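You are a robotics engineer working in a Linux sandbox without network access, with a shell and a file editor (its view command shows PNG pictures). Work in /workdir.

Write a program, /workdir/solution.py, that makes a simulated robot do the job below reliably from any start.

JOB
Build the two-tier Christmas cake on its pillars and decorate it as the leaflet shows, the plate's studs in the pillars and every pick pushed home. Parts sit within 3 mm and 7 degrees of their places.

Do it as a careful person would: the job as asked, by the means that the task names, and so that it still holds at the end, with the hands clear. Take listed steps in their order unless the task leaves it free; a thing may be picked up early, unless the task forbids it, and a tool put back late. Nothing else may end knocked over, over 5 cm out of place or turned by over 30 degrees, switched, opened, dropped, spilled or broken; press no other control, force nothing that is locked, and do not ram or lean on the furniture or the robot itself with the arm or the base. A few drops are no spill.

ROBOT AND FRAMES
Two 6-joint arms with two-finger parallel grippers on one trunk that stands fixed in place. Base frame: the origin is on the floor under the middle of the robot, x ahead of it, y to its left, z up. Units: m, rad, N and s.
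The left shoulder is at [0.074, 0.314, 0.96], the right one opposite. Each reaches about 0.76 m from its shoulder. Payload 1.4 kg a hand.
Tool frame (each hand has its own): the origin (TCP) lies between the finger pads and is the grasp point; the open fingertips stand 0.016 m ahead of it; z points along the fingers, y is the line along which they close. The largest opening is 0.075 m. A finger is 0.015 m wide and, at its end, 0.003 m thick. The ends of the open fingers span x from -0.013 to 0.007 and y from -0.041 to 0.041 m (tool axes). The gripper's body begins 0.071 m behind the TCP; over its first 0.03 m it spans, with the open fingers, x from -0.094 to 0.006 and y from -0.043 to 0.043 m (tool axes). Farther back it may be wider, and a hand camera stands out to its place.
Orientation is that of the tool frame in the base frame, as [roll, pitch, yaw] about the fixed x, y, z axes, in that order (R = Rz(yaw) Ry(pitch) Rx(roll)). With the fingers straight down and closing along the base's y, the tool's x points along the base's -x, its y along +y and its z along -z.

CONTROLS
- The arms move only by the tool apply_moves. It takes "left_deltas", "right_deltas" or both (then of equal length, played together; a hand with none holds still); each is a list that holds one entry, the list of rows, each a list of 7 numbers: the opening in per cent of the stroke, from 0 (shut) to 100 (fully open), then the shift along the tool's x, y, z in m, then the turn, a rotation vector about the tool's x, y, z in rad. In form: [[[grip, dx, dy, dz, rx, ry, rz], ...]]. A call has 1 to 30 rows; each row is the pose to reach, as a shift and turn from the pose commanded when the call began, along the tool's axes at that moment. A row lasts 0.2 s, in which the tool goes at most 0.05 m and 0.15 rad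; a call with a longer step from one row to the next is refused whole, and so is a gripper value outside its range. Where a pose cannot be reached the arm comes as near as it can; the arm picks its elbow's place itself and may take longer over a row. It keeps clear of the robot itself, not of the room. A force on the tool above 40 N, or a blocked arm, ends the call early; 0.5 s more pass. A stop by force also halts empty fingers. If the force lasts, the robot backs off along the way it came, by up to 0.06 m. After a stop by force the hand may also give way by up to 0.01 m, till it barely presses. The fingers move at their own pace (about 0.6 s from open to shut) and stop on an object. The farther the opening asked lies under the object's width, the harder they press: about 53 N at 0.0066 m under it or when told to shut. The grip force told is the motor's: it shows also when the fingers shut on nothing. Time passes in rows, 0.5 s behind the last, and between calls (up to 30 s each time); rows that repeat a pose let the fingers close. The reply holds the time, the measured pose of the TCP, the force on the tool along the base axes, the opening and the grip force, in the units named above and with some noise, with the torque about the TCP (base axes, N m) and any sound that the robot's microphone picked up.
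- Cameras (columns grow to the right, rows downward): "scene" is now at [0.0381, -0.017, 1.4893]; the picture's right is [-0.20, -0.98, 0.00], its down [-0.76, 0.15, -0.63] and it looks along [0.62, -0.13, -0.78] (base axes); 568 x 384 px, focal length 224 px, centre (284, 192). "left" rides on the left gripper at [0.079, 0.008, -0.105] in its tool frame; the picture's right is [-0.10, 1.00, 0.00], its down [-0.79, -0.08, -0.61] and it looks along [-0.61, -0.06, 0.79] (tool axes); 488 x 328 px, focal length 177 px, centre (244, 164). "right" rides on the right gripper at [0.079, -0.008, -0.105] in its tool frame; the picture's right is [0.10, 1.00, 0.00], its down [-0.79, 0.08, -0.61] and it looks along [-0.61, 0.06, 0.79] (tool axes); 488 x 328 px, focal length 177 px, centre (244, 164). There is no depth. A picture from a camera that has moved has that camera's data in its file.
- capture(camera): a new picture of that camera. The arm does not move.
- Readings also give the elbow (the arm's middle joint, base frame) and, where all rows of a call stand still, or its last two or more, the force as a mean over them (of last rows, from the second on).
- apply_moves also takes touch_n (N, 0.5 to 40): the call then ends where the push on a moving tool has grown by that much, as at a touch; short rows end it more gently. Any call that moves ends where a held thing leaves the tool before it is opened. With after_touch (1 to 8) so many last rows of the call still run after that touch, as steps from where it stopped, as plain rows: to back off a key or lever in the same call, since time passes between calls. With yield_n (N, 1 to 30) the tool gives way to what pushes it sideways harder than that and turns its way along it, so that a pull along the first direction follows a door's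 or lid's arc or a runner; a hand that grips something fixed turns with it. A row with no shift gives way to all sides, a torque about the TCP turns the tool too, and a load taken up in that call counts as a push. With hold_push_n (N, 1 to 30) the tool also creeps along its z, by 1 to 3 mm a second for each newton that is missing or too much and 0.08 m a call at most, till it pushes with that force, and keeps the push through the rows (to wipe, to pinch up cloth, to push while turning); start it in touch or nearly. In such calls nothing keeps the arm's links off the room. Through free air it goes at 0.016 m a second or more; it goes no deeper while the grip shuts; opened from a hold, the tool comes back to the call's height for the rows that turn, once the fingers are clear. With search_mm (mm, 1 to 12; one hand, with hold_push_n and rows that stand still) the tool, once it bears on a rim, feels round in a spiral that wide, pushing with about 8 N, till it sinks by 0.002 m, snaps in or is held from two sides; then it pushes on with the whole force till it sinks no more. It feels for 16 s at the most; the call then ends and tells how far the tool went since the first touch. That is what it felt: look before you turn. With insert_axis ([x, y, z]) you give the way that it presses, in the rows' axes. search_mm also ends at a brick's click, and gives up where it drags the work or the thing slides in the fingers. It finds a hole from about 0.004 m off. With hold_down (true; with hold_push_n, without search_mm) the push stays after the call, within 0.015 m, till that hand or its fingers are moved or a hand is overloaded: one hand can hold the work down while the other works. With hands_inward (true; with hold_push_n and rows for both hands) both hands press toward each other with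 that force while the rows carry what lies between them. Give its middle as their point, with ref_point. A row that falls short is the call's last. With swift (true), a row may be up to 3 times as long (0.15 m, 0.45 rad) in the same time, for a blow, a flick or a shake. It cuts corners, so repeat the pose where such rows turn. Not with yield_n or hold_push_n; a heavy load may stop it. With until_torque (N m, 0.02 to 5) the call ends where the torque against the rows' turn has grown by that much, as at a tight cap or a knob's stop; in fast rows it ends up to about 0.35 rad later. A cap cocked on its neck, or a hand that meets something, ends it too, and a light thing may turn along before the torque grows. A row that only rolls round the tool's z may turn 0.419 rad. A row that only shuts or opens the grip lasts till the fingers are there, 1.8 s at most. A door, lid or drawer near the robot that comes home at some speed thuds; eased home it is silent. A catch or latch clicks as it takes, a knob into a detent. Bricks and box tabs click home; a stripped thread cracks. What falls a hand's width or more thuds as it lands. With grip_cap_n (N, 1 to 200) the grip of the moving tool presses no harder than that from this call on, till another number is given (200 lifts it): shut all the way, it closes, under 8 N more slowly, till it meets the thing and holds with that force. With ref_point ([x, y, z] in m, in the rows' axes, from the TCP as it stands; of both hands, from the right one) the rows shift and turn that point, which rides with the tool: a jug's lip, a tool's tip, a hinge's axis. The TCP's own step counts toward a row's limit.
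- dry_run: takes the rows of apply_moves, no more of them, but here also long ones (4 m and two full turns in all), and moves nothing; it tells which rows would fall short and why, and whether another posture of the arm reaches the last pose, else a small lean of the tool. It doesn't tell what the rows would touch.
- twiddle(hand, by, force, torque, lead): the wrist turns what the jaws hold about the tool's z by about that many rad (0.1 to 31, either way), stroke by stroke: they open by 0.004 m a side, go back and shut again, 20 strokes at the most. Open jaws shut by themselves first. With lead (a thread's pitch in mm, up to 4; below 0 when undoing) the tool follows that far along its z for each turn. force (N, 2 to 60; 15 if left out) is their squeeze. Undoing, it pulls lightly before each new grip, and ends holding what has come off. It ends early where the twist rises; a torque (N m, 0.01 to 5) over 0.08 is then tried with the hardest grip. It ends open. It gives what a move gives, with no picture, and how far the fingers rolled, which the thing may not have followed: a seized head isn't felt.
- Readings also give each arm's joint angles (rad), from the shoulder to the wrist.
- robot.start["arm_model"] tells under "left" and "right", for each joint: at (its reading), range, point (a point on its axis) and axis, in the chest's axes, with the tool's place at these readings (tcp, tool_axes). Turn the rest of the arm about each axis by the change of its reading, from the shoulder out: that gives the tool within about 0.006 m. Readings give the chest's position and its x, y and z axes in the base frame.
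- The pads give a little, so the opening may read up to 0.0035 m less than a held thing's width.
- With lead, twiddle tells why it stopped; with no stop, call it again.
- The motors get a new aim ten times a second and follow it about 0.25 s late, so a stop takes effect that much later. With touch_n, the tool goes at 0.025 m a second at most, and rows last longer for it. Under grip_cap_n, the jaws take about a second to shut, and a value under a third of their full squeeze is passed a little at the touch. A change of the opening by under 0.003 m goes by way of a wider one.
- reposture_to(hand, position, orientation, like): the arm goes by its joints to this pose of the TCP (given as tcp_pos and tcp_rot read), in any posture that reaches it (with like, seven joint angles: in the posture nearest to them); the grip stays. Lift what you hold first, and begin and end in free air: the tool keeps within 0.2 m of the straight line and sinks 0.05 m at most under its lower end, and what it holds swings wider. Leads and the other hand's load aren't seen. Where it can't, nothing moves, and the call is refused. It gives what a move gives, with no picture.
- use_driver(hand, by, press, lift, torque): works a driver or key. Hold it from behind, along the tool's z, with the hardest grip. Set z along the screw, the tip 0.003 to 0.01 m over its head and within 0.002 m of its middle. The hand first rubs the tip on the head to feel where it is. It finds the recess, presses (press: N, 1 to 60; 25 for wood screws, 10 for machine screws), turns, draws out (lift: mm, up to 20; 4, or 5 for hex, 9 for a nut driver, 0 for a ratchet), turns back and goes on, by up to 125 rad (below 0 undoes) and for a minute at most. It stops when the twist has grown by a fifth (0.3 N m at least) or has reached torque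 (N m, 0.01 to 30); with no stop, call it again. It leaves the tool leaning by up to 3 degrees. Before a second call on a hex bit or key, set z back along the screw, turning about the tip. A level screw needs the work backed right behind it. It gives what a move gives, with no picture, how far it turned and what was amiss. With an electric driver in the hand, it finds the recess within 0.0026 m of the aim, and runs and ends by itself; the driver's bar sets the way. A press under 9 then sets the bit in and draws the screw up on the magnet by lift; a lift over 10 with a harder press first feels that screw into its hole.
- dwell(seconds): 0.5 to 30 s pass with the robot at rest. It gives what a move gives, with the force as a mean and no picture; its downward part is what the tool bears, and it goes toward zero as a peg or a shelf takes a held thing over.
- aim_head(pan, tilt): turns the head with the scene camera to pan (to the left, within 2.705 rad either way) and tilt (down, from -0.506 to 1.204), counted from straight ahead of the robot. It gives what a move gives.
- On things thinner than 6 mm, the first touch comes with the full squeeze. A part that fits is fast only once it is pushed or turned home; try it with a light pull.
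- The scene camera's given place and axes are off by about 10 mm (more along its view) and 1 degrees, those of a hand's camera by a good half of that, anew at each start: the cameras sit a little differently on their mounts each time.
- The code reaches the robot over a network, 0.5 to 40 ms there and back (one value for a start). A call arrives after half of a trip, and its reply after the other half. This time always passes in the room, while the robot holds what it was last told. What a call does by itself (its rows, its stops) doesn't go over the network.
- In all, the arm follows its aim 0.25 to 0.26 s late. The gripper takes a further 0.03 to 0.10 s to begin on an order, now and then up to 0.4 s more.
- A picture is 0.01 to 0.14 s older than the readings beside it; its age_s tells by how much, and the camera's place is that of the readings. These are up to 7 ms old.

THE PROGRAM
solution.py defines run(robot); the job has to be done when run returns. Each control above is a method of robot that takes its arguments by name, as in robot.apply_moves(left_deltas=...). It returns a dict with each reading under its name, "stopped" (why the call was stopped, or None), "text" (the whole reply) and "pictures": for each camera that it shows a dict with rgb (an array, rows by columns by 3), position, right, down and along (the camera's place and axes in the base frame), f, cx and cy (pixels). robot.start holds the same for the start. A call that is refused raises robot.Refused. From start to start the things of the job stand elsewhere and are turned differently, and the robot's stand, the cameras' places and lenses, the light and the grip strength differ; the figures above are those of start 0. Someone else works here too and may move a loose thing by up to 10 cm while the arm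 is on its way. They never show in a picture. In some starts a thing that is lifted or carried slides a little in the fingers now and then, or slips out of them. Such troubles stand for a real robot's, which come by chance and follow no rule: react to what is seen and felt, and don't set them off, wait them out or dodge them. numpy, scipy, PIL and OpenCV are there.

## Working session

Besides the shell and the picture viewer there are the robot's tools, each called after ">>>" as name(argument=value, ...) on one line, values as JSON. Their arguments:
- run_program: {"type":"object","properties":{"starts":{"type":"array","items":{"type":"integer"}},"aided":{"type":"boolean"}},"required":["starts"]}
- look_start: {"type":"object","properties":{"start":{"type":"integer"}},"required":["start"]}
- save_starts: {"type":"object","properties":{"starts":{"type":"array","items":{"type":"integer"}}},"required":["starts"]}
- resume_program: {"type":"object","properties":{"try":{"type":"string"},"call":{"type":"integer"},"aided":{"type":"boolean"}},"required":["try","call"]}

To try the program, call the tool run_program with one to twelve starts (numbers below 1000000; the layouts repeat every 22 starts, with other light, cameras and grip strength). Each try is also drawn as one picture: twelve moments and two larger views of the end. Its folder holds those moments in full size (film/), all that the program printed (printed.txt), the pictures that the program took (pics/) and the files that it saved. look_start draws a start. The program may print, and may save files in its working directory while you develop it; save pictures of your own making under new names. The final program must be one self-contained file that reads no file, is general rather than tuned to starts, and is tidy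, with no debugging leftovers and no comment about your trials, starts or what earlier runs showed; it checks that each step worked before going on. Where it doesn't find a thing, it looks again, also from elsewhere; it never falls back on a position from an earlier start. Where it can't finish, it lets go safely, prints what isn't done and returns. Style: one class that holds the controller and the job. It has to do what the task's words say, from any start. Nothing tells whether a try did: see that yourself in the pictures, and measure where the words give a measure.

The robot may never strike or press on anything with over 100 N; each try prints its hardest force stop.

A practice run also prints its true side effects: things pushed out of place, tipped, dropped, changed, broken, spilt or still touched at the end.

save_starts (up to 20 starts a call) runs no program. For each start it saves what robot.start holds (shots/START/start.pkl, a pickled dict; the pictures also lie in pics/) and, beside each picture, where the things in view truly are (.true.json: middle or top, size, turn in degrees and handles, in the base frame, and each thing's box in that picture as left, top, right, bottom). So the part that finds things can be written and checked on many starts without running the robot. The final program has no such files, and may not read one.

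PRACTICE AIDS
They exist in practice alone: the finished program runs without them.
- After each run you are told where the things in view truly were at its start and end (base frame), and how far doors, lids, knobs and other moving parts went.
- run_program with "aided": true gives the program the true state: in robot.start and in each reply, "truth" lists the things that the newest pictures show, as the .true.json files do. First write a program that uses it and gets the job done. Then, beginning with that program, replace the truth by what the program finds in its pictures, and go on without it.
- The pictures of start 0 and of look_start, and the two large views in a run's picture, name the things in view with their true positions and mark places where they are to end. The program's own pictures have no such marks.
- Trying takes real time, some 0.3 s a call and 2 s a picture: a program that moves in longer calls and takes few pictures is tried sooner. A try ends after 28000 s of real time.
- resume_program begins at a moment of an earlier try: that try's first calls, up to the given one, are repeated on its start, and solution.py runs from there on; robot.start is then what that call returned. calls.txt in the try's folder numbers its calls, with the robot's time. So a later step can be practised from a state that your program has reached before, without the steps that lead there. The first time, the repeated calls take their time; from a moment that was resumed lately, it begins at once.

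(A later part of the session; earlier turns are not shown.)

```bash
cd /workdir; cat src/i_order.py; cat src/b_models.py
```

```text
    # ------------------------------------------------------------ the order of work, and setbacks

    def back_off(self):
        """Notes what the hands have lost and takes them out of close quarters."""
        for hand, arm in self.arms.items():
            arm.push = np.zeros(3)
            if arm.load:
                self.set_grip(hand, 0, KINDS[kind_of(arm.load)].force)
                if arm.opening < 5 * MM:
                    self.tell('LOST', arm.load, self.truth_of(arm.load))
                    self.attach(arm.load, None)
                    self.lost, arm.load = arm.load, None
            if not arm.load and arm.opening < 0.035:
                self.set_grip(hand, 0.044)
            for _ in range(6):
                here = self.world(hand)
                if self.room(hand, here, HANDS) > 0.012:
                    break
                self.slide(hand, shifted(here, 0.02 * UP) if arm.load else backed(here, 0.025))

    def recover(self, name):
        """Looks for a part that has left the fingers in the holes where it may have stayed."""
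        last = self.world(name)
        holes = [("block", pose(np.array(hole[:3]) * MM)) for hole in BLOCK_HOLES.values()]
        holes += [("cake", pose(hole * MM)) for hole in (CENTRE_HOLE, *HOLLY_HOLES, *PILLAR_HOLES)]
        carrier, seat = min(holes, key=lambda hole: length((self.world(hole[0]) @ hole[1] - last)[:2, 3]))
        self.reset(name, carrier, upright(seat[:3, 3], yaw_of(inverse(self.world(carrier)) @ last)), spread((1, 1, 5), (3, 3, 15)))
        self.watch("left", self.world(name)[:3, 3])
        self.see([name], "left")

    def persist(self, step, *arguments):
        """Does a step; after a setback it takes stock and begins that step again."""
        for attempt in range(ATTEMPTS):
            try:
                if attempt:
                    self.back_off()
                    self.survey()
                    if self.lost:
                        self.recover(self.lost)
                        self.lost = None
                return step(*arguments)
            except Trouble as trouble:
                print(f"Setback: {trouble}.")
                self.tell('TROUBLE', trouble, self.reading['time'])
                self.checkpoint('trouble%d' % self.robot.calls)
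        raise Trouble("it went wrong too often")

    def size_up(self):
        """Finds all things, and brings each arm into line with the large cake."""
        self.survey()
        for hand in HANDS[::-1]:
            self.watch(hand, place(self.world("cake"), CENTRE_HOLE * MM))
            self.see(["cake"], hand)

    def set_plate(self):
        if self.things["plate"].parent is None:
            self.watch("right", self.world("plate")[:3, 3])
            view = self.picture("right")
            self.take_in(view)
            if not self.search(view, "plate", [self.world("plate")], 0.01):
                raise Trouble("the plate is not seen where it should be")
        self.fill("plate", "cake", pose((CAKE_TOP + PILLAR_TOP) * MM * UP))

    def build(self):
        self.lost = None
        self.furnish()
        self.persist(self.size_up)
        for kind, holes in (("tree", [CENTRE_HOLE]), ("holly", HOLLY_HOLES), ("pillar", PILLAR_HOLES)):
            self.checkpoint(kind)
            for hole in sorted(holes, key=lambda hole: -length(place(self.world("cake"), hole * MM) - self.arms["left"].points[0])):
                self.persist(self.fill, kind, "cake", pose(hole * MM))
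        self.checkpoint('plate')
        self.persist(self.set_plate)
        self.checkpoint('small')
        self.persist(self.stack)
        self.checkpoint('flake')
        self.persist(self.fill, "snowflake", "small cake", pose(SMALL_TOP * MM * UP))
        for hand in HANDS:
            self.park(hand)


def finger(side, opening):
    stations = ((16.1, -3.9, 0, 2.6), (-10.1, -27.8, 0.6, 7.3), (-50, -66, 3.3, 23.7))
    rings = [np.array([(6.9, inner, z), (6.9, outer, z), (back, inner, z), (back, inner + 1.5, z)])
             for z, back, inner, outer in stations]
    return [solid("dark", (np.vstack(pair) + [0, opening / 2, 0]) * [1, side, 1]) for pair in zip(rings, rings[1:])]


@lru_cache(maxsize=None)
def hand_solids(opening):
    """The fingers, their carriage, the wrist and the camera on its stalk."""
    width = max(opening / 2 + 26, 44)
    behind = [box((-92, 8), (-width, width), (-62, -48)), box((-92, 4), (-44, 44), (-90, -62)),
              lathe([(30, -90), (30, -240)], (-44, 0, 0)), box((83, 102), (-18, 18), (-132, -108)),
              box((-20, 85), (-12, 12), (-122, -114))]
    return finger(1, opening) + finger(-1, opening) + [solid("dark", points, False) for points in behind]


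@lru_cache(maxsize=None)
def hand_skin(opening):
    return skin(hand_solids(opening))


def furniture(edge):
    """The table from its near edge on, and the robot's own stand."""
    return [solid("side", box((edge / MM, 1000), (-800, 800), (-30, -0.2)), False),
            solid("side", box((-200, 190), (-500, 500), (0, 190)), False)]


def spread(millimetres, degrees):
    """Standard deviations of a twist."""
    return np.r_[np.ones(3) * millimetres * MM, np.ones(3) * degrees * DEG]


THIRDS = np.arange(3) * 120 * DEG
TABLE_Z = 0.74
CAKE_TOP, SMALL_TOP, PILLAR_TOP, PLATE_TOP, PEG_TOP, BLOCK_TOP = 87.4, 60.2, 69.8, 4.0, 37.5, 36.0
STUD, PIN, SPIKE = 10.5, 20.0, 75.0
PILLAR_HOLES = [polar(52.3, angle + 90 * DEG, CAKE_TOP) for angle in THIRDS]
HOLLY_HOLES = [polar(69.4, angle + 30 * DEG, CAKE_TOP) for angle in THIRDS]
CENTRE_HOLE = np.array([0, 0, CAKE_TOP])
LEAF = [(x, y, z) for x, half in ((0, 0), (3.2, 3), (10.8, 6.8), (18.1, 0)) for y in (-half, half) for z in (0, 3.1)]
FLAKE_ARM = [[(x, y, z) for half, z in piece for x in (-half, half) for y in (-3.65, 3.65)]
             for piece in (((3.4, 0), (2.65, 16.2), (0.6, 21.3)), ((0, 6.4), (6.7, 15.1), (0, 16.7)))]
PICK_PIN = solid("pin", lathe([(0.6, -PIN), (2, 4 - PIN), (2, 0)]))


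def small_cake(squash=1.0):
    """The upper tier; it grows narrower along y while it is squeezed."""
    beads = [(49.7 + 2.9 * np.cos(angle), 3.8 + 2.9 * np.sin(angle)) for angle in np.linspace(-90, 90, 7) * DEG]
    pieces = (("icing", drum(50, 24, SMALL_TOP, 5.5)), ("red", lathe([(50.2, 8.4), (50.2, 24)])), ("green", lathe(beads)),
              ("hole", spot(2.9, SMALL_TOP * UP)), ("white", lathe([(50, 0), (50, 8.4)])))
    return [solid(colour, points * [1, squash, 1], colour != "white") for colour, points in pieces]


# Parts have their origin where they bear on what carries them, with z up.
MODELS = {
    "cake": [solid("icing", drum(90, 36.3, CAKE_TOP, 5.3)), solid("red", lathe([(90.1, 18), (90.1, 36.3)])),
             solid("red", lathe([(94, 0), (94, 20)]), False), solid("board", lathe([(114.8, 11.3), (114.8, 11.8)])),
             *(solid("hole", spot(6.2, hole)) for hole in PILLAR_HOLES),
             *(solid("hole", spot(2.9, hole)) for hole in (CENTRE_HOLE, *HOLLY_HOLES))],
    "small cake": small_cake(),
    "plate": [solid("white", lathe([(67.4, 0.2), (68, 0.8), (68, 3.3), (67.4, PLATE_TOP)])),
              solid("icing", lathe([(5.9, PLATE_TOP), (5.9, PEG_TOP - 3.4), (4.2, PEG_TOP)])),
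              *(solid("pin", lathe([(3.5, -STUD), (5, 2 - STUD), (5, 0)], hole * [1, 1, 0])) for hole in PILLAR_HOLES),
              *(solid("dot", spot(2.8, polar(60.8, angle + 90 * DEG, PLATE_TOP))) for angle in THIRDS)],
    "block": [solid("wood", box((-90, 90), (-105, 105), (BLOCK_TOP - 0.1, BLOCK_TOP))),
              solid("side", box((-89.8, 89.8), (-104.8, 104.8), (0, BLOCK_TOP - 1)))],
    "pillar": [solid("white", lathe(profile)) for profile in (
        [(4, -SPIKE), (6.05, 4 - SPIKE), (6.05, 0)], [(10.6, 0), (10.6, 3.4), (8, 11.4)], [(8.3, 11.4), (7.4, 51.6)],
        [(7.4, 51.6), (11.05, 58.8), (11.05, PILLAR_TOP)])],
    "tree": [PICK_PIN, *(solid("green", lathe(profile)) for profile in (
        [(16, 0.4), (8.9, 18.8)], [(11.9, 18.8), (5, 35.3)], [(8.1, 35.3), (0.6, 52.2)]))],
    "holly": [PICK_PIN, *(solid("red", ball(5.4, polar(5, angle + 30 * DEG, 8.6))) for angle in THIRDS),
              *(solid("green", turned(LEAF, (angle - 30 * DEG) * UP)) for angle in THIRDS)],
    "snowflake": [PICK_PIN, solid("gold", lathe([(5.6, 0), (5.6, 3.3)])),
                  *(solid("gold", turned(piece, (0, k * 60 * DEG, 0)) + 26.1 * UP) for piece in FLAKE_ARM for k in range(6))],
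}
# The holes of the block: x, y, the height of the part's seat and the part's yaw in degrees.
BLOCK_HOLES = {"tree": (-30, -11.6, 36, 0), "snowflake": (40, -11.8, 36, 0),
               "holly 1": (-55, -79.7, 36, 0), "holly 2": (5, -79.7, 36, 40), "holly 3": (65, -79.7, 36, 80),
               "pillar 1": (-60, 70.1, 80, 0), "pillar 2": (0, 70.1, 80, 0), "pillar 3": (60, 70.1, 80, 0)}

JOINT_ERROR = np.array([0.015, 0.015, 0.02, 0.03, 0.02, 0.05])
JOINT_PLAY = np.array([0.003, 0.0025, 0.003, 0.0035, 0.0035, 0.005])
JOINT_FRICTION = np.array([0.0003, 0.0025, 0.001, 0.010, 0.0045, 0.0035])  # lead that just sets a joint going
JOINT_STIFFNESS = np.array([200, 200, 200, 13, 13, 11])
MOST_BIAS = np.array([0.02, 0.04, 0.04, 0.08, 0.04, 0.04])
MODEL_ERROR = spread(0.2, 0.15)
VAGUE = {"holly": 0.05, "tree": 0.015, "snowflake": 0.02}
YIELDING = spread((0.3, 0.3, 2), 0.1)  # a cake gives way by about a millimetre for each newton

# holds lists the ways to grip a part: the bearing of the fingers in degrees and the point that goes to the point pad
# of the hand. A grip is good if it reads width. The part may go in at any period of degrees; draw frees it.
KINDS = {
    "tree": Record(holds=[(turn, 22 * UP) for turn in range(0, 360, 10)], pad=(0, 0, 0), opening=46, width=(20, 33),
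                   force=15, pin=PIN, draw=PIN, period=10),
    "holly": Record(holds=[(turn + back, polar(2.5, turn * DEG, 8.6)) for turn in (90, 210, 330) for back in (0, 180)],
                    pad=(3, 0, 12.2), opening=44, width=(16, 21), force=15, pin=PIN, draw=PIN, period=10),
    "pillar": Record(holds=[(turn, 56 * UP) for turn in range(0, 360, 10)], pad=(0, 0, 0), opening=42, width=(13, 24),
                     force=25, pin=SPIKE, draw=31, period=10),
    "snowflake": Record(holds=[(turn, 26 * UP) for turn in (90, 270)], pad=(0, 0, 0), opening=58, width=(28, 44),
                        force=15, pin=PIN, draw=PIN, period=10),
    "plate": Record(holds=[(turn, 27 * UP) for turn in range(0, 360, 10)], pad=(0, 0, 0), opening=36, width=(8, 14),
                    force=30, pin=STUD, draw=STUD, period=120),
}
# The small cake between both hands: the push and its weight in N, the hands' opening and their distance in m.
SQUEEZE, WEIGHT, CLASP, SPAN = 6.0, 5.0, 0.038, 0.074
CLASP_TILT, CLASP_HEIGHT, CARRIED = 56 * DEG, 0.032, 0.025
SQUEEZED = Record(solids=small_cake(0.82), error=spread((0.3, 4, 0.3), 0.15))
FINGERTIPS = np.array([-0.0039, 0, 0.016])
ATTEMPTS = 4
STANDING = {"cake": 0, "block": 0, "small cake": 0, "plate": STUD}  # heights of their origins over the table


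def kind_of(name):
    return name.rstrip(" 123")


@lru_cache(maxsize=None)
def part_skin(kind):
    return skin(MODELS[kind])
```

```bash
cd /workdir; cat src/a_geometry.py src/c_pictures.py
```

```text
"""Builds and decorates the two-tier Christmas cake.

One Kalman filter holds the pose of every thing together with the errors of the joints and of the
camera mounts. It is fed by fitting the outlines of simple solid models to the pictures, so parts are
steered by where they are seen to be rather than by the arms' readings.
"""
from functools import lru_cache
from itertools import product
from types import SimpleNamespace as Record

import cv2
import numpy as np
from scipy.ndimage import gaussian_filter1d
from scipy.spatial import ConvexHull
from scipy.spatial.transform import Rotation

MM = 0.001
DEG = np.pi / 180
UP = np.array([0.0, 0.0, 1.0])
HANDS = ("left", "right")
OTHER = {"left": "right", "right": "left"}
SIDE = {"left": 1, "right": -1}
JOINTS = [0, 1, 3, 4, 5, 6]


# ---------------------------------------------------------------- poses

def rotation(vector):
    return cv2.Rodrigues(np.array(vector, float))[0]


def rotation_vector(matrix):
    return Rotation.from_matrix(matrix[:3, :3]).as_rotvec()


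def pose(position=(0, 0, 0), turn=(0, 0, 0)):
    """A 4x4 pose from a position and a rotation vector or matrix."""
    T = np.eye(4)
    T[:3, :3] = turn if np.ndim(turn) == 2 else rotation(turn)
    T[:3, 3] = position
    return T


def upright(position, yaw=0.0):
    return pose(position, yaw * UP)


def from_twist(twist):
    return pose(twist[:3], twist[3:6])


def to_twist(T):
    return np.r_[T[:3, 3], rotation_vector(T)]


def inverse(T):
    return pose(-T[:3, :3].T @ T[:3, 3], T[:3, :3].T)


def place(T, points):
    return np.asarray(points) @ T[:3, :3].T + T[:3, 3]


def shifted(T, shift):
    return pose(T[:3, 3] + shift, T[:3, :3])


def backed(T, distance):
    """A hand's pose drawn back along its fingers and upward."""
    return shifted(T, 0.6 * distance * (UP - T[:3, 2]))


def adjoint(T):
    """Carries a twist from the frame T to the frame that T is given in."""
    R = T[:3, :3]
    return np.block([[R, np.cross(T[:3, 3], R.T).T], [np.zeros((3, 3)), R]])


def yaw_of(T):
    return np.arctan2(T[1, 0], T[0, 0])


def lean_of(T):
    return np.arccos(np.clip(T[2, 2], -1, 1))


def wrap(angle, period=2 * np.pi):
    return (angle + period / 2) % period - period / 2


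def polar(radius, angle, z=0.0):
    return np.array([radius * np.cos(angle), radius * np.sin(angle), z])


def ramp(x, zero, one):
    return np.clip((x - zero) / (one - zero), 0, 1)


def eased(count):
    """Shares of a way for a move of count rows that starts and ends softly."""
    shares = np.arange(1, count + 1) / count
    return shares ** 2 * (3 - 2 * shares)


def between(start, goal, step=0.015, count=None):
    """Poses along the straight way from start to goal, about a step apart unless their count is given."""
    shift, turn = goal[:3, 3] - start[:3, 3], rotation_vector(inverse(start) @ goal)
    count = count or 8 + int(max(length(shift), 0.3 * length(turn)) / step)
    return [shifted(start, share * shift) @ pose(turn=share * turn) for share in eased(count)]


def length(vectors):
    return np.linalg.norm(vectors, axis=-1)


def hand_axes(yaw, tilt, roll=0.0):
    """Fingers pointing along yaw, raised by tilt from straight down and rolled about themselves."""
    return rotation(yaw * UP) @ rotation([0, -tilt, 0]) @ np.diag([-1.0, 1, -1]) @ rotation(roll * UP)


# ---------------------------------------------------------------- solids (sizes in mm)

def solid(colour, points, traced=True):
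    """A convex solid; the outline of a traced one is looked for in the pictures."""
    points = np.asarray(points, float) * MM
    middle = (points.max(0) + points.min(0)) / 2
    hull = ConvexHull(points)
    return Record(colour=colour, points=points, planes=np.unique(np.round(hull.equations, 6), axis=0), traced=traced,
                  middle=middle, radius=length(points - middle).max(), faces=points[hull.simplices], area=hull.area)


def moved(body, T):
    return Record(**{**vars(body), "points": place(T, body.points), "middle": place(T, body.middle),
                     "planes": body.planes @ inverse(T)})


def skin(solids):
    """Points scattered over the surface of solids, some millimetres apart."""
    random, points = np.random.default_rng(0), []
    for body in solids:
        areas = length(np.cross(body.faces[:, 1] - body.faces[:, 0], body.faces[:, 2] - body.faces[:, 0]))
        count = int(min(body.area / (4 * MM) ** 2, 300))
        faces = body.faces[random.choice(len(areas), count, p=areas / areas.sum())]
        points += [body.points, np.einsum("nk,nki->ni", random.dirichlet([0.6] * 3, count), faces)]
    return np.vstack(points)


def distance_to(solids, points, most):
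    """About the least distance from points to solids, up to most; negative inside."""
    for body in solids:
        near = points[length(points - body.middle) < body.radius + most]
        if len(near):
            most = min(most, (near @ body.planes[:, :3].T + body.planes[:, 3]).max(1).min())
    return most


def lathe(profile, at=(0, 0, 0)):
    radius, z = np.array(profile, float).T
    count = 48 if radius.max() > 30 else 16
    angles = np.arange(count) * 2 * np.pi / count
    radius = radius * (1 + np.pi ** 2 / (3 * count ** 2))
    rings = [np.outer(radius, np.cos(angles)), np.outer(radius, np.sin(angles)), np.outer(z, np.ones(count))]
    return np.stack(rings, -1).reshape(-1, 3) + at


def ball(radius, at):
    angles = np.linspace(0.15, np.pi - 0.15, 9)
    return lathe(1.01 * radius * np.c_[np.sin(angles), np.cos(angles)], at)


def box(xs, ys, zs):
    return np.array([(x, y, z) for x in xs for y in ys for z in zs], float)


def spot(radius, at):
    return lathe([(radius, 0.0), (radius, 0.05)], at)


def turned(points, vector):
    return np.asarray(points, float) @ rotation(vector).T


def drum(radius, bottom, top, rounding):
    angles = np.linspace(0, np.pi / 2, 4)
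    shoulder = np.c_[radius - rounding * (1 - np.cos(angles)), top - rounding * (1 - np.sin(angles))]
    return lathe([(radius, bottom), *shoulder])


# ---------------------------------------------------------------- pictures

def likeness(colour, rgb):
    """How well pixels match one of the colours of the job, from 0 to 1."""
    red, green, blue = np.moveaxis(rgb + 2, -1, 0)
    warm, yellow = (red - green) / (red + green), (green - blue) / (green + blue)
    bright = np.maximum(red, green)
    if colour in ("icing", "white", "board"):
        return ramp(warm, 0.17, 0.12) * ramp(warm, -0.08, -0.04) * ramp(yellow, 0.17, 0.11) * ramp(bright, 55, 80)
    if colour == "red":
        return ramp(warm - 0.5 * yellow, 0.2, 0.32) * ramp(bright, 35, 55)
    if colour == "green":
        return ramp(warm, -0.06, -0.18)
    if colour == "gold":
        return ramp(yellow, 0.34, 0.46) * ramp(warm, 0, 0.05) * ramp(warm, 0.36, 0.3) * ramp(bright, 40, 60)
    if colour == "wood":
        return ramp(yellow - warm, 0.0, 0.04) * ramp(yellow, 0.1, 0.15) * ramp(yellow, 0.5, 0.42) * ramp(warm, 0.04, 0.08)
    return ramp(bright, 190, 150) * ramp(warm, 0.2, 0.13) * ramp(warm, -0.12, -0.06)


def border(colours, inner, outer):
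    """How much pairs of pixels look like the inside and outside of an outline; axis 0 goes with colours."""
    score = ramp(length(inner - outer), 4, 40)
    for colour in set(colours):
        rows = colours == colour
        a, b = inner[rows], outer[rows]
        lighter = (a.sum(-1) + 5) / (b.sum(-1) + 5)
        if colour == "hole":
            score[rows] *= ramp(lighter, 0.97, 0.88) * likeness("icing", b)
        elif colour == "dot":
            score[rows] *= ramp((a[..., 2] + 2) / (a[..., 0] + 2) - (b[..., 2] + 2) / (b[..., 0] + 2), -0.04, -0.15)
        elif colour == "dark":
            score[rows] *= likeness(colour, a) * np.maximum(ramp(lighter, 1.0, 0.85), 1 - likeness(colour, b))
        elif colour == "pin":
            score[rows] *= likeness("white", a) * (1 - likeness("white", b))
        elif colour == "side":
            score[rows] *= likeness("wood", a) * (1 - 0.5 * likeness("wood", b))
        elif colour == "wood":
            score[rows] *= likeness(colour, a) * ramp(lighter, 1.0, 1.15)
        else:
            inside, outside = likeness(colour, a), likeness(colour, b)
            unblurred = likeness(colour, np.maximum(1.5 * a - 0.5 * b, 0)) if colour in ("gold", "green", "red") else 0
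            score[rows] *= np.maximum(inside * (1 - 0.5 * outside), 0.4 * unblurred * (1 - outside))
    return score


def pixels(view, points):
    return points[..., :2] / np.maximum(points[..., 2:], MM) * view.focal + view.centre


def rays(view, uv):
    directions = np.c_[(uv - view.centre) / view.focal, np.ones(len(uv))]
    return directions / length(directions)[:, None]


def sample(view, uv, method=cv2.INTER_CUBIC):
    return cv2.remap(view.image, uv.astype("f4"), None, method, borderMode=cv2.BORDER_REPLICATE)


def in_view(view, uv, margin=3):
    return ((uv > margin) & (uv < np.array(view.image.shape[1::-1]) - 1 - margin)).all(-1)


def cast(directions, scene):
    """Distance and colour of what camera rays meet first; scene lists (solids, pose before the camera)."""
    nearest, colours = np.full(len(directions), np.inf), np.full(len(directions), "", "U8")
    for solids, T in scene:
        eye, local = inverse(T)[:3, 3], directions @ T[:3, :3]
        for body in solids:
            to_middle = body.middle - eye
            along = local @ to_middle
            rows = np.flatnonzero((to_middle @ to_middle - along ** 2 < body.radius ** 2) & (along > -body.radius))
            if len(rows):
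                rate = local[rows] @ body.planes[:, :3].T + 1e-12
                meets = -(body.planes[:, :3] @ eye + body.planes[:, 3]) / rate
                enters = np.where(rate < 0, meets, 0).max(1)
                hit = (enters > 0.03) & (enters < np.minimum(np.where(rate > 0, meets, np.inf).min(1), nearest[rows]))
                nearest[rows[hit]], colours[rows[hit]] = enters[hit], body.colour
    return nearest, colours


def outline(view, solids, T, others):
    """Points along the visible outline of a thing, in its own frame, with their normals in the picture."""
    found = [np.zeros((0, 7))]
    for index, body in enumerate(solids):
        seen = place(T, body.points)
        if not body.traced or seen[:, 2].min() < 5 * MM:
            continue
        uv = pixels(view, seen)
        first = cv2.convexHull(uv.astype("f4"), returnPoints=False)[:, 0]
        second = np.roll(first, -1)
        sides = uv[second] - uv[first]
        spans = length(sides) + 1e-9
        ends = np.r_[0, np.cumsum(spans)]
        count = int(np.clip(ends[-1] / 2.5, 6, 260))
        marks = (np.arange(count) + 0.5) * ends[-1] / count
        k = np.searchsorted(ends, marks) - 1
        share = (marks - ends[k]) / spans[k]
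        near, far = (1 - share) / seen[first[k], 2], share / seen[second[k], 2]
        points = (body.points[first[k]].T * near + body.points[second[k]].T * far) / (near + far)
        depth = np.full(count, abs(cv2.contourArea(uv[first].astype("f4"))) / ends[-1] * 1.5)
        found.append(np.c_[points.T, sides[k, 1] / spans[k], -sides[k, 0] / spans[k], np.full(count, index), depth])
    found = np.vstack(found)
    found = found[in_view(view, pixels(view, place(T, found[:, :3])))]
    seen = place(T, found[:, :3])
    uv, normals, distance = pixels(view, seen), found[:, 3:5], length(seen)
    colours = np.array([solids[int(index)].colour for index in found[:, 5]], "U8")
    probes = np.vstack([rays(view, uv + gap * normals) for gap in (-np.minimum(found[:, 6:], 1.0), 0.1, 1.5)])
    own, shown = (column.reshape(3, -1) for column in cast(probes, [(solids, T)]))
    blocked = cast(probes, others)[0].reshape(3, -1).min(0)
    keep = ((shown[0] == colours) & (shown[1:] != colours).all(0) & (blocked > distance - 6 * MM)
            & (own.min(0) > distance - 25 * MM))
    return Record(points=found[keep, :3], normals=normals[keep], colours=colours[keep], depths=found[keep, 6])


def find_edges(view, uv, line, reach):
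    """The offset along each normal to the best edge within reach, and the trust in it."""
    steps = np.arange(-reach - 3, reach + 3.01, 0.5)
    probes = uv[:, None] + steps[:, None] * line.normals[:, None]
    tangents = line.normals[:, None, ::-1] * [1, -1]
    profile = sum(sample(view, probes + side * tangents) for side in (-0.8, 0, 0.8)) / 3
    slope = length(gaussian_filter1d(profile, 1.3, axis=1, order=1))
    peaks = (slope >= np.roll(slope, 1, 1)) & (slope > np.roll(slope, -1, 1)) & (abs(steps) <= reach)
    fitness = border(line.colours, np.roll(profile, 3, 1), np.roll(profile, -3, 1)) * peaks * in_view(view, probes, 2)
    rows = np.arange(len(uv))
    best = np.clip((fitness * np.exp(-0.5 * (steps / reach) ** 2)).argmax(1), 1, len(steps) - 2)
    before, peak, after = (slope[rows, best + side] for side in (-1, 0, 1))
    fraction = np.clip((before - after) / np.minimum(before - 2 * peak + after, -1e-6), -1, 1)
    return steps[best] + 0.25 * fraction, ramp(fitness[rows, best], 0.03, 0.4)


def pixel_motion(view, T, points):
    """How the pixels of a thing's points move with a twist of the thing."""
    seen = place(T, points)
    lens = np.zeros((len(points), 2, 3))
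    lens[:, 0, 0] = lens[:, 1, 1] = 1
    lens[:, :, 2] = -seen[:, :2] / seen[:, 2:]
    linear = (lens * view.focal / seen[:, 2, None, None]) @ T[:3, :3]
    return np.concatenate([linear, np.cross(points[:, None], linear)], 2)


def rate_moves(view, line, uv, step):
    """How well an outline fits the picture at each of its places uv (points by places), tried step pixels apart."""
    gap = np.clip(np.minimum(step, line.depths), 1.2, 8)[:, None, None] * line.normals[:, None]
    inner, outer = (sample(view, uv + side * gap, cv2.INTER_LINEAR) for side in (-1, 1))
    return (border(line.colours, inner, outer) * in_view(view, uv)).mean(0)


def thinned(line, count):
    rows = np.random.default_rng(0).permutation(len(line.points))[:count]
    return Record(**{key: column[rows] for key, column in vars(line).items()})


def scan(view, pieces, level, reach):
    """The best rating and shift of pieces (solids, pose before the camera) moved up to reach along the axes level."""
    lines = [outline(view, solids, T, []) for solids, T in pieces]
    for line, (_, T) in zip(lines, pieces):
        line.points = place(T, line.points)
    line = Record(**{key: np.concatenate([vars(line)[key] for line in lines]) for key in vars(lines[0])})
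    if len(line.points) < 8:
        return 0.0, np.zeros(2)
    line = thinned(line, 80)
    step = np.clip(np.median(line.depths) / 2, 1.5, 5)
    count = int(reach * view.focal / line.points[:, 2].mean() / step) + 1
    marks = np.linspace(-reach, reach, 2 * min(count, 25) + 1)
    shifts = np.array(list(product(marks, marks)))
    ratings = rate_moves(view, line, pixels(view, line.points[:, None] + shifts @ level.T), step)
    return ratings.max(), shifts[ratings.argmax()]


def search_outline(view, line, T, spread):
    """The likeliest twist of a thing under a wide prior, by repeated sampling about the best guesses."""
    random = np.random.default_rng(0)
    line, root = thinned(line, 90), np.linalg.cholesky(spread)
    uv, motion = pixels(view, place(T, line.points)), pixel_motion(view, T, line.points)
    guesses = random.normal(size=(2000, 6)) * 1.3
    for _ in range(5):
        moves = (motion @ root @ guesses.T).transpose(0, 2, 1)
        scatter = np.median((moves * line.normals[:, None]).sum(2).std(1))
        fitness = rate_moves(view, line, uv[:, None] + moves, 0.6 * scatter) - 0.008 * (guesses ** 2).sum(1)
        best = guesses[np.argsort(-fitness)[:15]]
        noise = random.multivariate_normal(np.zeros(6), 0.5 * np.cov(best.T), 600)
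        guesses = np.vstack([best, best[random.integers(15, size=600)] + noise])
    return root @ best[:4].mean(0)


def fit_outline(view, solids, T, others, spread):
    """Fits a thing expected at T before the camera, with the twist covariance spread, to the picture."""
    line = outline(view, solids, T, others)
    if len(line.points) < 8:
        return None
    across = np.einsum("ni,nij->nj", line.normals, pixel_motion(view, T, line.points))
    unsure = np.percentile(np.sqrt(((across @ spread) * across).sum(1)), 80)
    twist = np.r_[search_outline(view, line, T, spread) if unsure > 1.3 else np.zeros(6), 0.0]
    prior = np.zeros((7, 7))
    prior[:6, :6], prior[6, 6] = np.linalg.inv(spread), 1 / 0.15 ** 2  # the last unknown is the blur's bias
    for reach in (4.0, 2.5, 2.0) if unsure > 1.3 else (2.5, 2.0):
        guess = T @ from_twist(twist)
        if unsure > 1.3:
            line = outline(view, solids, guess, others)
            if len(line.points) < 8:
                return None
        uv = pixels(view, place(guess, line.points))
        offsets, trust = find_edges(view, uv, line, reach)
        slopes = np.einsum("ni,nij->nj", line.normals, pixel_motion(view, guess, line.points))
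        slopes = np.c_[slopes, np.ones(len(uv))]
        measured = offsets + slopes[:, :6] @ twist[:6]
        for scale in (reach / 2, reach / 3, reach / 4, reach / 4):
            misses = measured - slopes @ twist
            weights = trust / (1 + (misses / scale) ** 2) ** 1.5 / 0.5 ** 2
            information = slopes.T @ (slopes * weights[:, None])
            twist = np.linalg.solve(information + prior, slopes.T @ (weights * measured))
    agrees = (trust * (abs(measured - slopes @ twist) < 0.8))[~np.isin(line.colours, ("pin", "dot"))]
    if len(agrees) < 8:
        return None
    after = np.linalg.inv(np.linalg.inv(information + prior)[:6, :6])
    return Record(information=after - prior[:6, :6], pull=after @ twist[:6], twist=twist[:6], support=agrees.mean(),
                  count=len(agrees), surprise=np.sqrt(twist[:6] @ prior[:6, :6] @ twist[:6]))
```

```bash
cd /workdir; cat src/d_filter.py
```

```text
class Trouble(Exception):
    """A step did not go as it should."""


class CakeBuilder:
    """The estimate of the scene, the control of the arms and the job."""

    def __init__(self, robot):
        self.robot = robot
        self.things, self.seated = {}, {}
        self.covariance = np.zeros((0, 0))
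        self.arms = {hand: self.make_arm(hand) for hand in HANDS}
        self.add("head", None, pose(), np.zeros(6))
        self.add("scene camera", "head", pose(), spread((8, 8, 12), 1.0))
        for hand, arm in self.arms.items():
            self.add(hand + " arm", None, pose(), np.r_[JOINT_ERROR, JOINT_PLAY])
            self.things[hand + " arm"].hand = hand
            self.add(hand, hand + " arm", pose((-MM, 0, -4 * MM)), spread(2.5, 0.3))
            self.add(hand + " camera", hand, arm.mount, spread((4, 4, 6.5), 0.45))
        self.take_reading(robot.start)

    # ------------------------------------------------------------ arms

    def make_arm(self, hand):
        start = self.robot.start
        model, chest = start["arm_model"][hand], pose(start["chest position"], np.transpose(start["chest axes"]))
        axes = np.array(model["axis"])[JOINTS] @ chest[:3, :3].T
        tool = pose(model["tcp"], Rotation.from_matrix(np.transpose(model["tool_axes"])).as_matrix())
        read = self.read_pose(start, hand)
        return Record(home=np.array(model["at"])[JOINTS], limits=np.array(model["range"])[JOINTS], tool=chest @ tool,
                      points=place(chest, np.array(model["point"])[JOINTS]), axes=axes / length(axes)[:, None],
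                      mount=inverse(read) @ self.camera_pose(start["pictures"][hand]), command=read, grip=100.0,
                      joints=np.array(start[hand + "_joint angles"])[JOINTS], errors=np.zeros(12), opening=None,
                      bias=np.zeros(6), sense=np.zeros(6), push=np.zeros(3), load=None)

    @staticmethod
    def read_pose(reply, hand):
        return pose(reply[hand + "_tcp_pos"], Rotation.from_euler("xyz", reply[hand + "_tcp_rot"]).as_matrix())

    @staticmethod
    def camera_pose(picture):
        axes = np.c_[picture["right"], picture["down"], picture["along"]]
        return pose(picture["position"], Rotation.from_matrix(axes).as_matrix())

    def chain(self, hand, joints):
        """The tool's pose at these joint angles, and each joint's point and axis."""
        arm, T, points, axes = self.arms[hand], np.eye(4), [], []
        for point, axis, angle in zip(arm.points, arm.axes, joints - arm.home):
            points.append(place(T, point))
            axes.append(T[:3, :3] @ axis)
            R = rotation(axis * angle)
            T = T @ pose(point - R @ point, R)
        return T @ arm.tool, np.array(points), np.array(axes)

    def solve(self, hand, goal, joints, error=0.0):
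        """Joint angles near the given ones that, off by error, bring the tool to goal, and the distance left."""
        limits = self.arms[hand].limits
        for _ in range(40):
            T, points, axes = self.chain(hand, joints + error)
            miss = np.r_[goal[:3, 3] - T[:3, 3], 0.3 * rotation_vector(goal @ inverse(T))]
            if length(miss) < 1e-5:
                break
            slopes = np.vstack([np.cross(axes, T[:3, 3] - points).T, 0.3 * axes.T])
            step = np.linalg.solve(slopes.T @ slopes + 1e-5 * np.eye(6), slopes.T @ miss)
            joints = np.clip(joints + step * min(1, 0.4 / abs(step).max()), *limits.T)
        return joints, length(miss)

    def joint_error(self, hand):
        return self.arms[hand].errors.reshape(2, 6).sum(0)

    def true_chain(self, hand):
        return self.chain(hand, self.arms[hand].joints + self.joint_error(hand))

    def take_reading(self, reply):
        self.reading = reply
        for hand, arm in self.arms.items():
            joints = np.array(reply[hand + "_joint angles"])[JOINTS]
            self.note_joints(hand, (joints + self.solve(hand, self.read_pose(reply, hand), joints)[0]) / 2)
            if reply[hand + "_opening"] != arm.opening:
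                arm.opening = reply[hand + "_opening"]
                self.things[hand].solids = hand_solids(round(arm.opening / MM, 1))

    def note_joints(self, hand, joints):
        """Follows the arm's readings; the play in a joint is drawn anew as far as that joint has moved."""
        arm = self.arms[hand]
        kept = np.exp(-np.maximum(abs(joints - arm.joints) - 0.001, 0) / 0.02)
        arm.joints = joints
        arm.errors[6:] *= kept
        rows = self.things[hand + " arm"].rows[6:]
        self.covariance[rows] *= kept[:, None]
        self.covariance[:, rows] *= kept
        self.covariance[rows, rows] += (1 - kept ** 2) * JOINT_PLAY ** 2

    # ------------------------------------------------------------ the filter

    def add(self, name, parent, T, sigmas, solids=()):
        rows = len(self.covariance) + np.arange(len(sigmas))
        self.covariance = np.pad(self.covariance, (0, len(sigmas)))
        self.things[name] = Record(rows=rows, solids=solids, hand=None, error=MODEL_ERROR)
        self.reset(name, parent, T, sigmas)

    def reset(self, name, parent, T, sigmas):
        """Forgets what was known of a thing and takes it to be at T on parent."""
        thing = self.things[name]
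        thing.parent, thing.T = parent, T
        self.covariance[thing.rows] = self.covariance[:, thing.rows] = 0
        self.loosen(name, sigmas)

    def loosen(self, name, sigmas, frame=None):
        """Grows less sure of a thing's pose; sigmas go by its own axes or by those of another frame."""
        rows = self.things[name].rows
        root = np.diag(sigmas) if frame is None else adjoint(inverse(self.world(name)) @ frame) * sigmas
        self.covariance[np.ix_(rows, rows)] += root @ root.T

    def world(self, name):
        if name is None:
            return np.eye(4)
        thing = self.things[name]
        return self.true_chain(thing.hand)[0] if thing.hand else self.world(thing.parent) @ thing.T

    def sensitivity(self, name):
        """How a thing's twist in the base frame depends on the filter's state."""
        if name is None:
            return np.zeros((6, len(self.covariance)))
        thing = self.things[name]
        slopes = self.sensitivity(thing.parent)
        if thing.hand:
            _, points, axes = self.true_chain(thing.hand)
            slopes[:, thing.rows] = np.tile(np.vstack([np.cross(points, axes).T, axes.T]), 2)
        else:
            slopes[:, thing.rows] = adjoint(self.world(name))
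        return slopes

    def relative(self, name, other):
        """How a thing's twist against another, in its own frame, depends on the filter's state."""
        return adjoint(inverse(self.world(name))) @ (self.sensitivity(name) - self.sensitivity(other))

    def attach(self, name, parent):
        """From now on the thing moves with parent."""
        thing = self.things[name]
        change = np.eye(len(self.covariance))
        change[thing.rows] = self.relative(name, parent)
        self.covariance = change @ self.covariance @ change.T
        thing.parent, thing.T = parent, inverse(self.world(parent)) @ self.world(name)

    def doubt(self, name, other):
        """The covariance of a thing's twist against another.

        The outline of a small thing says little about its distance or its lean, as any flaw of its model mimics them.
        """
        slopes, thing = self.relative(name, other), self.things[name]
        sight = (inverse(self.world(name)) @ self.world(other))[:3, 3]
        vague = np.block([[np.outer(sight, sight), np.zeros((3, 3))], [np.zeros((3, 3)), np.eye(3)]])
        flaw = VAGUE.get(kind_of(name), 0) if other.endswith("camera") else 0
        return slopes @ self.covariance @ slopes.T + np.diag(thing.error ** 2) + flaw ** 2 * vague

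    def correct(self, name, other, information, pull):
        """Takes in a measurement of a thing's twist against another, given in information form."""
        before = self.doubt(name, other)
        after = np.linalg.inv(np.linalg.inv(before) + information)
        gain = self.covariance @ self.relative(name, other).T @ np.linalg.inv(before)
        self.covariance -= gain @ (before - after) @ gain.T
        self.covariance = (self.covariance + self.covariance.T) / 2
        step = gain @ after @ pull
        for thing in self.things.values():
            if thing.hand:
                self.arms[thing.hand].errors += step[thing.rows]
            else:
                thing.T = thing.T @ from_twist(step[thing.rows])

    def constrain(self, name, other, T, sigmas):
        """Takes in that a thing lies at T on another."""
        twist = to_twist(inverse(self.world(name)) @ self.world(other) @ T)
        self.correct(name, other, np.diag(sigmas ** -2.0), twist / sigmas ** 2)

    def family(self, name):
        """A thing and all that it carries."""
        return [name] + [kin for other, thing in self.things.items() if thing.parent == name for kin in self.family(other)]

    # ------------------------------------------------------------ seeing

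    def picture(self, camera):
        return self.make_view(camera, self.robot.capture(camera=camera)["pictures"][camera])

    def make_view(self, camera, picture):
        T = self.camera_pose(picture)
        if camera == "scene":
            self.things["head"].T = T
        else:
            arm = self.arms[camera]
            self.note_joints(camera, self.solve(camera, T @ inverse(arm.mount), arm.joints)[0])
        return Record(camera=camera + " camera", image=picture["rgb"].astype("f4"), focal=picture["f"],
                      centre=np.array([picture["cx"], picture["cy"]]) - 0.5)

    def fit(self, view, name):
        """Fits a thing's outline about its expected pose; None if it should not show in this view."""
        to_camera = inverse(self.world(view.camera))
        others = [(thing.solids, to_camera @ self.world(other)) for other, thing in self.things.items()
                  if other != name and thing.solids]
        return fit_outline(view, self.things[name].solids, to_camera @ self.world(name), others,
                           self.doubt(name, view.camera))

    def observe(self, view, name, support):
        """True if the thing was found and taken in, False if it is missing, None if it cannot be told."""
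        result = self.fit(view, name)
        if result is None:
            return None
        if result.support < support or result.surprise > 7:
            return False
        self.correct(name, view.camera, result.information, result.pull)
        return True

    def search(self, view, name, guesses, reach):
        """Looks for a standing thing within reach of the guessed poses and takes it in if it is there."""
        thing, to_camera, kin = self.things[name], inverse(self.world(view.camera)), self.family(name)
        carried = [(self.things[other].solids, inverse(self.world(name)) @ self.world(other)) for other in kin[1:]]
        marks = [body for body in thing.solids if body.colour in ("hole", "dot")]
        saved = self.covariance.copy(), thing.T

        def ranked(solids, guesses, reach):
            rows = []
            for T in guesses:
                pieces = [(bodies, to_camera @ T @ own) for bodies, own in [(solids, np.eye(4)), *carried]]
                rating, shift = scan(view, pieces, to_camera[:3, :2], reach)
                rows.append((rating, shifted(T, [*shift, 0])))
            return sorted(rows, key=lambda row: -row[0])

        def tried(T):
            self.reset(name, None, T, spread((6, 6, 0.2), (0.05, 0.05, 5)))
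            return self.fit(view, name) or Record(support=0)

        free = [row for row in ranked(thing.solids, guesses, reach)
                if self.gap(place(row[1], [0.01 * UP]), (*kin, "table")) > 0.03]
        if not free:
            return False
        T = max(free[:4], key=lambda row: row[0] + tried(row[1]).support)[1]
        result = tried(T)
        if result.support and len(marks) > 1:
            turns = [T @ from_twist(result.twist) @ pose(turn=turn * DEG * UP) for turn in range(-60, 60, 3)]
            result = tried(upright(T[:3, 3], yaw_of(ranked(marks, turns, 1.5 * MM)[0][1])))
        if result.support < 0.6:
            self.covariance, thing.T = saved
            return False
        self.loosen(name, spread((50, 50, 0), (0, 0, 10)))
        self.correct(name, view.camera, result.information, result.pull)
        return True

    def align(self, view):
        """Brings a camera roughly into line with all that stands before it, taken as one body."""
        to_camera = inverse(self.world(view.camera))
        roots = [name for name in STANDING if self.things[name].parent is None]
        nearest = min(roots, key=lambda name: length((to_camera @ self.world(name))[:3, 3] - (0, 0, 0.2)))
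        solids = [moved(body, inverse(self.world(nearest)) @ self.world(name))
                  for root in roots for name in self.family(root) for body in self.things[name].solids]
        others = [(self.things[name].solids, to_camera @ self.world(name)) for hand in HANDS for name in self.family(hand)]
        result = fit_outline(view, solids, to_camera @ self.world(nearest), others, 1.5 * self.doubt(nearest, view.camera))
        self.notes += ' ALL:%d/%.2f/%.1f' % (result.count, result.support, result.surprise) if result else ''
        if result and result.support > 0.4:
            self.correct(nearest, view.camera, result.information / 60, result.pull / 60)

    def take_in(self, view):
        """Fits all things to a picture, the clear ones first; tells for those in view whether they were found."""
        hand, found = view.camera.split()[0], {}
        if hand in HANDS and self.arms[hand].opening > 0.01:
            self.observe(view, hand, 0.6)
        self.align(view)
        names = [*STANDING, *([OTHER[hand]] if hand in HANDS else []), *BLOCK_HOLES]
        for support in (0.7, 0.5):
            found.update({name: self.observe(view, name, support) for name in names})
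            names = [name for name in names if found[name] is False]
        return found

    def look(self, *cameras):
        """Takes a picture with each camera; tells which things were found in any of them."""
        views = [self.picture(camera) for camera in cameras]
        return {name for view in views for name, found in self.take_in(view).items() if found}
```

```bash
cd /workdir; cat src/e_motion.py src/f_survey.py
```

```text
    # ------------------------------------------------------------ moving

    def reach(self, hand, goal):
        """Motor angles that put the hand truly at goal, and about how much farther the arm could go there."""
        arm = self.arms[hand]
        flange = goal @ inverse(self.things[hand].T)
        outward = place(flange, (0, 0, -0.19)) - arm.points[0]
        if length(outward) > 0.62:
            return None, -1.0
        near = np.array([-np.arctan2(outward[1], outward[0]), 0.6, 1.5, 0.2, np.pi / 2, 0])
        motors, miss = self.solve(hand, flange, near, self.joint_error(hand))
        if miss > 1e-4:
            return None, -1.0
        _, shoulder, elbow, wrist, *_ = self.chain(hand, motors)[1]
        stretch = length(elbow - shoulder) + length(wrist - elbow) - length(wrist - shoulder)
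        return motors, min(stretch, 0.1 * (abs(arm.limits.T - motors).min() - 0.03))

    def joints_for(self, hand, goal, spare=8 * MM):
        motors, left = self.reach(hand, goal)
        return motors if left > spare else None

    def hand_at(self, hand, motors):
        return self.chain(hand, motors + self.joint_error(hand))[0] @ self.things[hand].T

    def command(self, tracks, **options):
        """Sends each hand's list of poses as rows."""
        rows, before = [], [self.arms[hand].command for hand in tracks]
        for poses in zip(*tracks.values()):
            steps = np.array([to_twist(inverse(A) @ B) for A, B in zip(before, poses)])
            count = int(max(length(steps[:, :3]).max() / 0.048, length(steps[:, 3:]).max() / 0.14)) + 1
            rows += [[A @ from_twist(step * (k + 1) / count) for A, step in zip(before, steps)] for k in range(count)]
            before = poses
        for first in range(0, len(rows), 30):
            deltas = {}
            for hand, poses in zip(tracks, zip(*rows[first:first + 30])):
                arm = self.arms[hand]
                deltas[hand + "_deltas"] = [[[arm.grip, *to_twist(inverse(arm.command) @ T).tolist()] for T in poses]]
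                arm.command = poses[-1]
            self.take_reading(self.robot.apply_moves(**deltas, **options))
            if self.reading["stopped"]:
                for hand in tracks:
                    self.arms[hand].command = self.chain(hand, self.arms[hand].joints)[0]
                raise Trouble(f"the robot was stopped: {self.reading['stopped']}")

    def leading(self, hand, path):
        """Poses that lead the soft joints along path, against their sag, their friction and the hand's push."""
        arm, poses = self.arms[hand], []
        old_lead = self.solve(hand, arm.command, arm.joints)[0] - arm.joints
        shares = np.r_[eased(6), np.ones(len(path))]
        for joints, step, share in zip(path, np.diff([arm.joints, *path], axis=0), shares):
            T, points, axes = self.chain(hand, joints)
            arm.sense = np.clip(arm.sense + step / 0.001, -1, 1)
            lead = arm.bias + arm.sense * JOINT_FRICTION + np.cross(axes, T[:3, 3] - points) @ arm.push / JOINT_STIFFNESS
            poses.append(self.chain(hand, joints + share * lead + (1 - share) * old_lead)[0])
        return poses + poses[-1:] * 3

    def follow(self, paths, learn=0.7):
        """Takes the motors along their paths and learns a share of what they fall short by."""
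        self.command({hand: self.leading(hand, path) for hand, path in paths.items()})
        for hand, path in paths.items():
            arm = self.arms[hand]
            arm.bias = np.clip(arm.bias + learn * (path[-1] - arm.joints), -MOST_BIAS, MOST_BIAS)

    def track(self, hand, poses):
        """Motor angles that take the hand truly through poses."""
        path, near = [], self.arms[hand].joints
        for T in poses:
            near, miss = self.solve(hand, T @ inverse(self.things[hand].T), near, self.joint_error(hand))
            if miss > 3 * MM:
                raise Trouble(f"the {hand} hand cannot reach that far")
            path.append(near)
        return path

    def slide(self, hand, goal, step=0.015, learn=0.7):
        """Moves straight to goal; returns how far the hand stays from it."""
        self.follow({hand: self.track(hand, between(self.world(hand), goal, step))}, learn)
        return goal[:3, 3] - self.world(hand)[:3, 3]

    def creep(self, goals, step=1.5 * MM, way=-UP, most=7 * MM, point=(0, 0, 0), gain=0.5):
        """Takes a point of each hand along way to its goal in steps that each correct the last.

        False if a hand is held back by more than most.
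        """
        def lead(hand):
            return way @ (self.arms[hand].command - self.world(hand))[:3, 3]

        first = {hand: lead(hand) for hand in goals}
        left = np.mean([way @ (place(goal, point) - place(self.world(hand), point)) for hand, goal in goals.items()])
        marks = np.linspace(left, 0, max(int(abs(left) / step), 2) + 2)
        for mark, next_mark in zip(marks, marks[1:]):
            rows = {}
            for hand, goal in goals.items():
                here, sent = self.world(hand), self.arms[hand].command
                miss = place(goal, point) - mark * way - place(here, point)
                axes = rotation(0.6 * gain * rotation_vector(goal @ inverse(here))) @ sent[:3, :3]
                rows[hand] = [pose(place(sent, point) + (mark - next_mark) * way + gain * miss - axes @ point, axes)]
            self.command(rows)
            if any(lead(hand) - first[hand] > most for hand in goals):
                return False
        return True

    def set_grip(self, hand, opening, force=None):
        """Opens or shuts the fingers to a width in m."""
        arm = self.arms[hand]
        arm.grip = float(np.clip(opening / 0.075 * 100, 0, 100))
        self.command({hand: [arm.command] * (8 if force else 2)}, **({"grip_cap_n": force} if force else {}))

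    # ------------------------------------------------------------ keeping clear

    def gap(self, points, skip, most=0.04):
        for name, thing in self.things.items():
            if thing.solids and name not in skip:
                most = distance_to(thing.solids, place(inverse(self.world(name)), points), most)
        return most

    def hand_points(self, hand, loaded=True):
        arm = self.arms[hand]
        points = hand_skin(round(arm.opening / MM))
        if arm.load and loaded:
            return np.vstack([points, place(self.things[arm.load].T, part_skin(kind_of(arm.load)))])
        return points

    def room(self, hand, T, skip=()):
        """The free room round a hand and its load if the hand were at T."""
        return self.gap(place(T, self.hand_points(hand)), (hand, self.arms[hand].load, *skip))

    def raised(self, hand, T, height):
        """Motor angles for the hand above T, drawn toward the shoulder as far as that needs."""
        inward = (self.arms[hand].points[0] - T[:3, 3]) * [1, 1, 0]
        for pull in np.arange(0, 0.2, 0.02):
            joints = self.joints_for(hand, shifted(T, max(height - T[2, 3], 0) * UP + pull * inward / length(inward)))
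            if joints is not None:
                return joints
        return None

    def way(self, hand, corners):
        path = []
        for first, second in zip(corners, corners[1:]):
            span = length((self.hand_at(hand, second) - self.hand_at(hand, first))[:3, 3])
            span = max(span, 0.3 * abs(second - first).max())
            if span > MM or second is corners[-1]:
                path += [first + share * (second - first) for share in eased(6 + int(span / 0.028))]
        return path

    def route(self, hand, goal, skip):
        """Motor angles along the lowest way to goal that keeps clear of everything, or None."""
        start, end, here = self.arms[hand].joints, self.joints_for(hand, goal, 2 * MM), self.world(hand)
        if end is None:
            raise Trouble(f"the {hand} hand cannot reach that far")
        ends = [(T[:3, 3], self.room(hand, T, skip=skip) - 3 * MM) for T in (here, goal)]
        best = Record(path=None, lack=0.015)
        for height in (None, 0.9, 0.94, 0.98, 1.02, 1.06, 1.1, 1.15):
            via = [self.raised(hand, T, height) for T in (here, goal)] if height else []
            if any(joints is None for joints in via):
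                continue
            path, lack = self.way(hand, [start, *via, end]), 0
            for T in (self.hand_at(hand, joints) for joints in path):
                wanted = min(0.03, *(room + 0.2 * length(T[:3, 3] - point) for point, room in ends))
                lack = max(lack, wanted - self.room(hand, T, skip=skip))
                if lack > best.lack:
                    break
            if lack < best.lack:
                best = Record(path=path, lack=lack)
            if lack <= 0:
                break
        return best.path

    def apart(self, hand, T, other_pose):
        """The room between a hand at T and the other hand at other_pose."""
        return distance_to(hand_solids(60), place(inverse(other_pose) @ T, self.hand_points(hand)), 0.06)

    def travel(self, hand, goal, first=True):
        """Goes to goal on a clear way; a hand that goes first has the other one make room for it."""
        other = OTHER[hand]
        path = self.route(hand, goal, HANDS if first else ())
        if path is None:
            raise Trouble(f"there is no clear way for the {hand} hand")
        if first and min(self.apart(hand, self.hand_at(hand, joints), self.world(other)) for joints in path) < 0.04:
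            self.park(other)
        self.follow({hand: path})

    def outward(self, hand, point):
        """The bearing of a point from the arm's base."""
        x, y, _ = point - self.arms[hand].points[0]
        return np.arctan2(y, x)

    def park(self, hand):
        side = SIDE[hand]
        T = pose((0.3, 0.52 * side, 1.04), hand_axes(0.7 * side, 25 * DEG))
        if length((T - self.world(hand))[:3, 3]) > 0.04:
            self.travel(hand, T, False)

    def watch(self, hand, point, busy=()):
        """Brings a hand's camera to look across at point, clear of the other hand's poses listed in busy."""
        side, mount = SIDE[hand], self.things[hand + " camera"].T[:3, 3]
        for distance, tilt, swing in product((0.22, 0.26, 0.3, 0.36), (30, 38, 46, 54), (40, 25, 10)):
            bearing, rise = self.outward(hand, point) - side * swing * DEG, (72 - tilt) * DEG
            axes = hand_axes(bearing + side * 30 * DEG, tilt * DEG)
            T = pose(point + distance * polar(-np.cos(rise), bearing, np.sin(rise)) - axes @ mount, axes)
            if (self.joints_for(hand, T) is not None and self.room(hand, T) > 0.03
                    and all(self.apart(hand, T, B) > 0.045 for B in busy)):
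                return self.travel(hand, T, False)
        return self.park(hand)

    # ------------------------------------------------------------ finding things

    def furnish(self):
        """Enters the things of the job, as yet far off the table."""
        self.add("table", None, pose(TABLE_Z * UP), np.zeros(6), furniture(0.25))
        for count, name in enumerate(STANDING):
            self.add(name, None, pose((2 + count, 0, TABLE_Z + STANDING[name] * MM)), np.zeros(6), MODELS[name])
        for name, (x, y, z, yaw) in BLOCK_HOLES.items():
            self.add(name, "block", upright(np.array([x, y, z]) * MM, yaw * DEG), spread((0.7, 0.7, 0.3), (1, 1, 2)),
                     MODELS[kind_of(name)])

    def locate(self, view, name):
        """Finds a standing thing where it was, else near there, else anywhere on the table."""
        T = self.world(name)
        if self.observe(view, name, 0.75):
            return True
        turns = np.arange(-180, 180, 15) * DEG if name == "block" else np.zeros(1)
        near = [T @ pose(turn=turn * UP) for turn in turns if abs(turn) < 65 * DEG]
        anywhere = [upright((x, y, T[2, 3]), turn) for x in (0.47, 0.69) for y in np.arange(-0.44, 0.45, 0.22) for turn in turns]
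        return self.search(view, name, near, 0.115) or self.search(view, name, anywhere, 0.115)

    def survey(self):
        """With the arms out of the way, finds all that stands on the table; the head turns for what is missing."""
        for hand in HANDS:
            self.park(hand)
        missing = [name for name in STANDING if self.things[name].parent is None]
        for pan, tilt in ((0, 0.9), (0.35, 1.0), (-0.35, 1.0), (0, 0.7)):
            self.take_reading(self.robot.aim_head(pan=pan, tilt=tilt))
            view = self.picture("scene")
            missing = [name for name in missing if not self.locate(view, name)]
            if not missing:
                return self.measure_edge(view)
        raise Trouble(f"the {missing[0]} cannot be found")

    def measure_edge(self, view):
        """Finds the table's near edge on the right, where the picture grows lighter from the floor to the top."""
        xs = np.arange(0.2, 0.46, 0.004)
        grid = np.array([[(x, y, TABLE_Z) for x in xs] for y in np.linspace(-0.35, -0.05, 21)])
        light = np.median(sample(view, pixels(view, place(inverse(self.world(view.camera)), grid)))[..., 0], axis=0)
        self.table_edge = xs[gaussian_filter1d(light, 1.5, order=1).argmax()]
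        self.things["table"].solids = furniture(self.table_edge - 0.02)

    def see(self, names, *cameras):
        """Looks, twice if need be, and insists on finding the named things."""
        for _ in range(2):
            found = self.look(*cameras)
            names = [name for name in names if name not in found]
            if not names:
                return
            for name in names:
                self.loosen(name, spread(4, 5) if self.things[name].parent else spread((5, 5, 0.5), (0, 0, 3)))
        raise Trouble(f"the {names[0]} is not seen where it should be")
```

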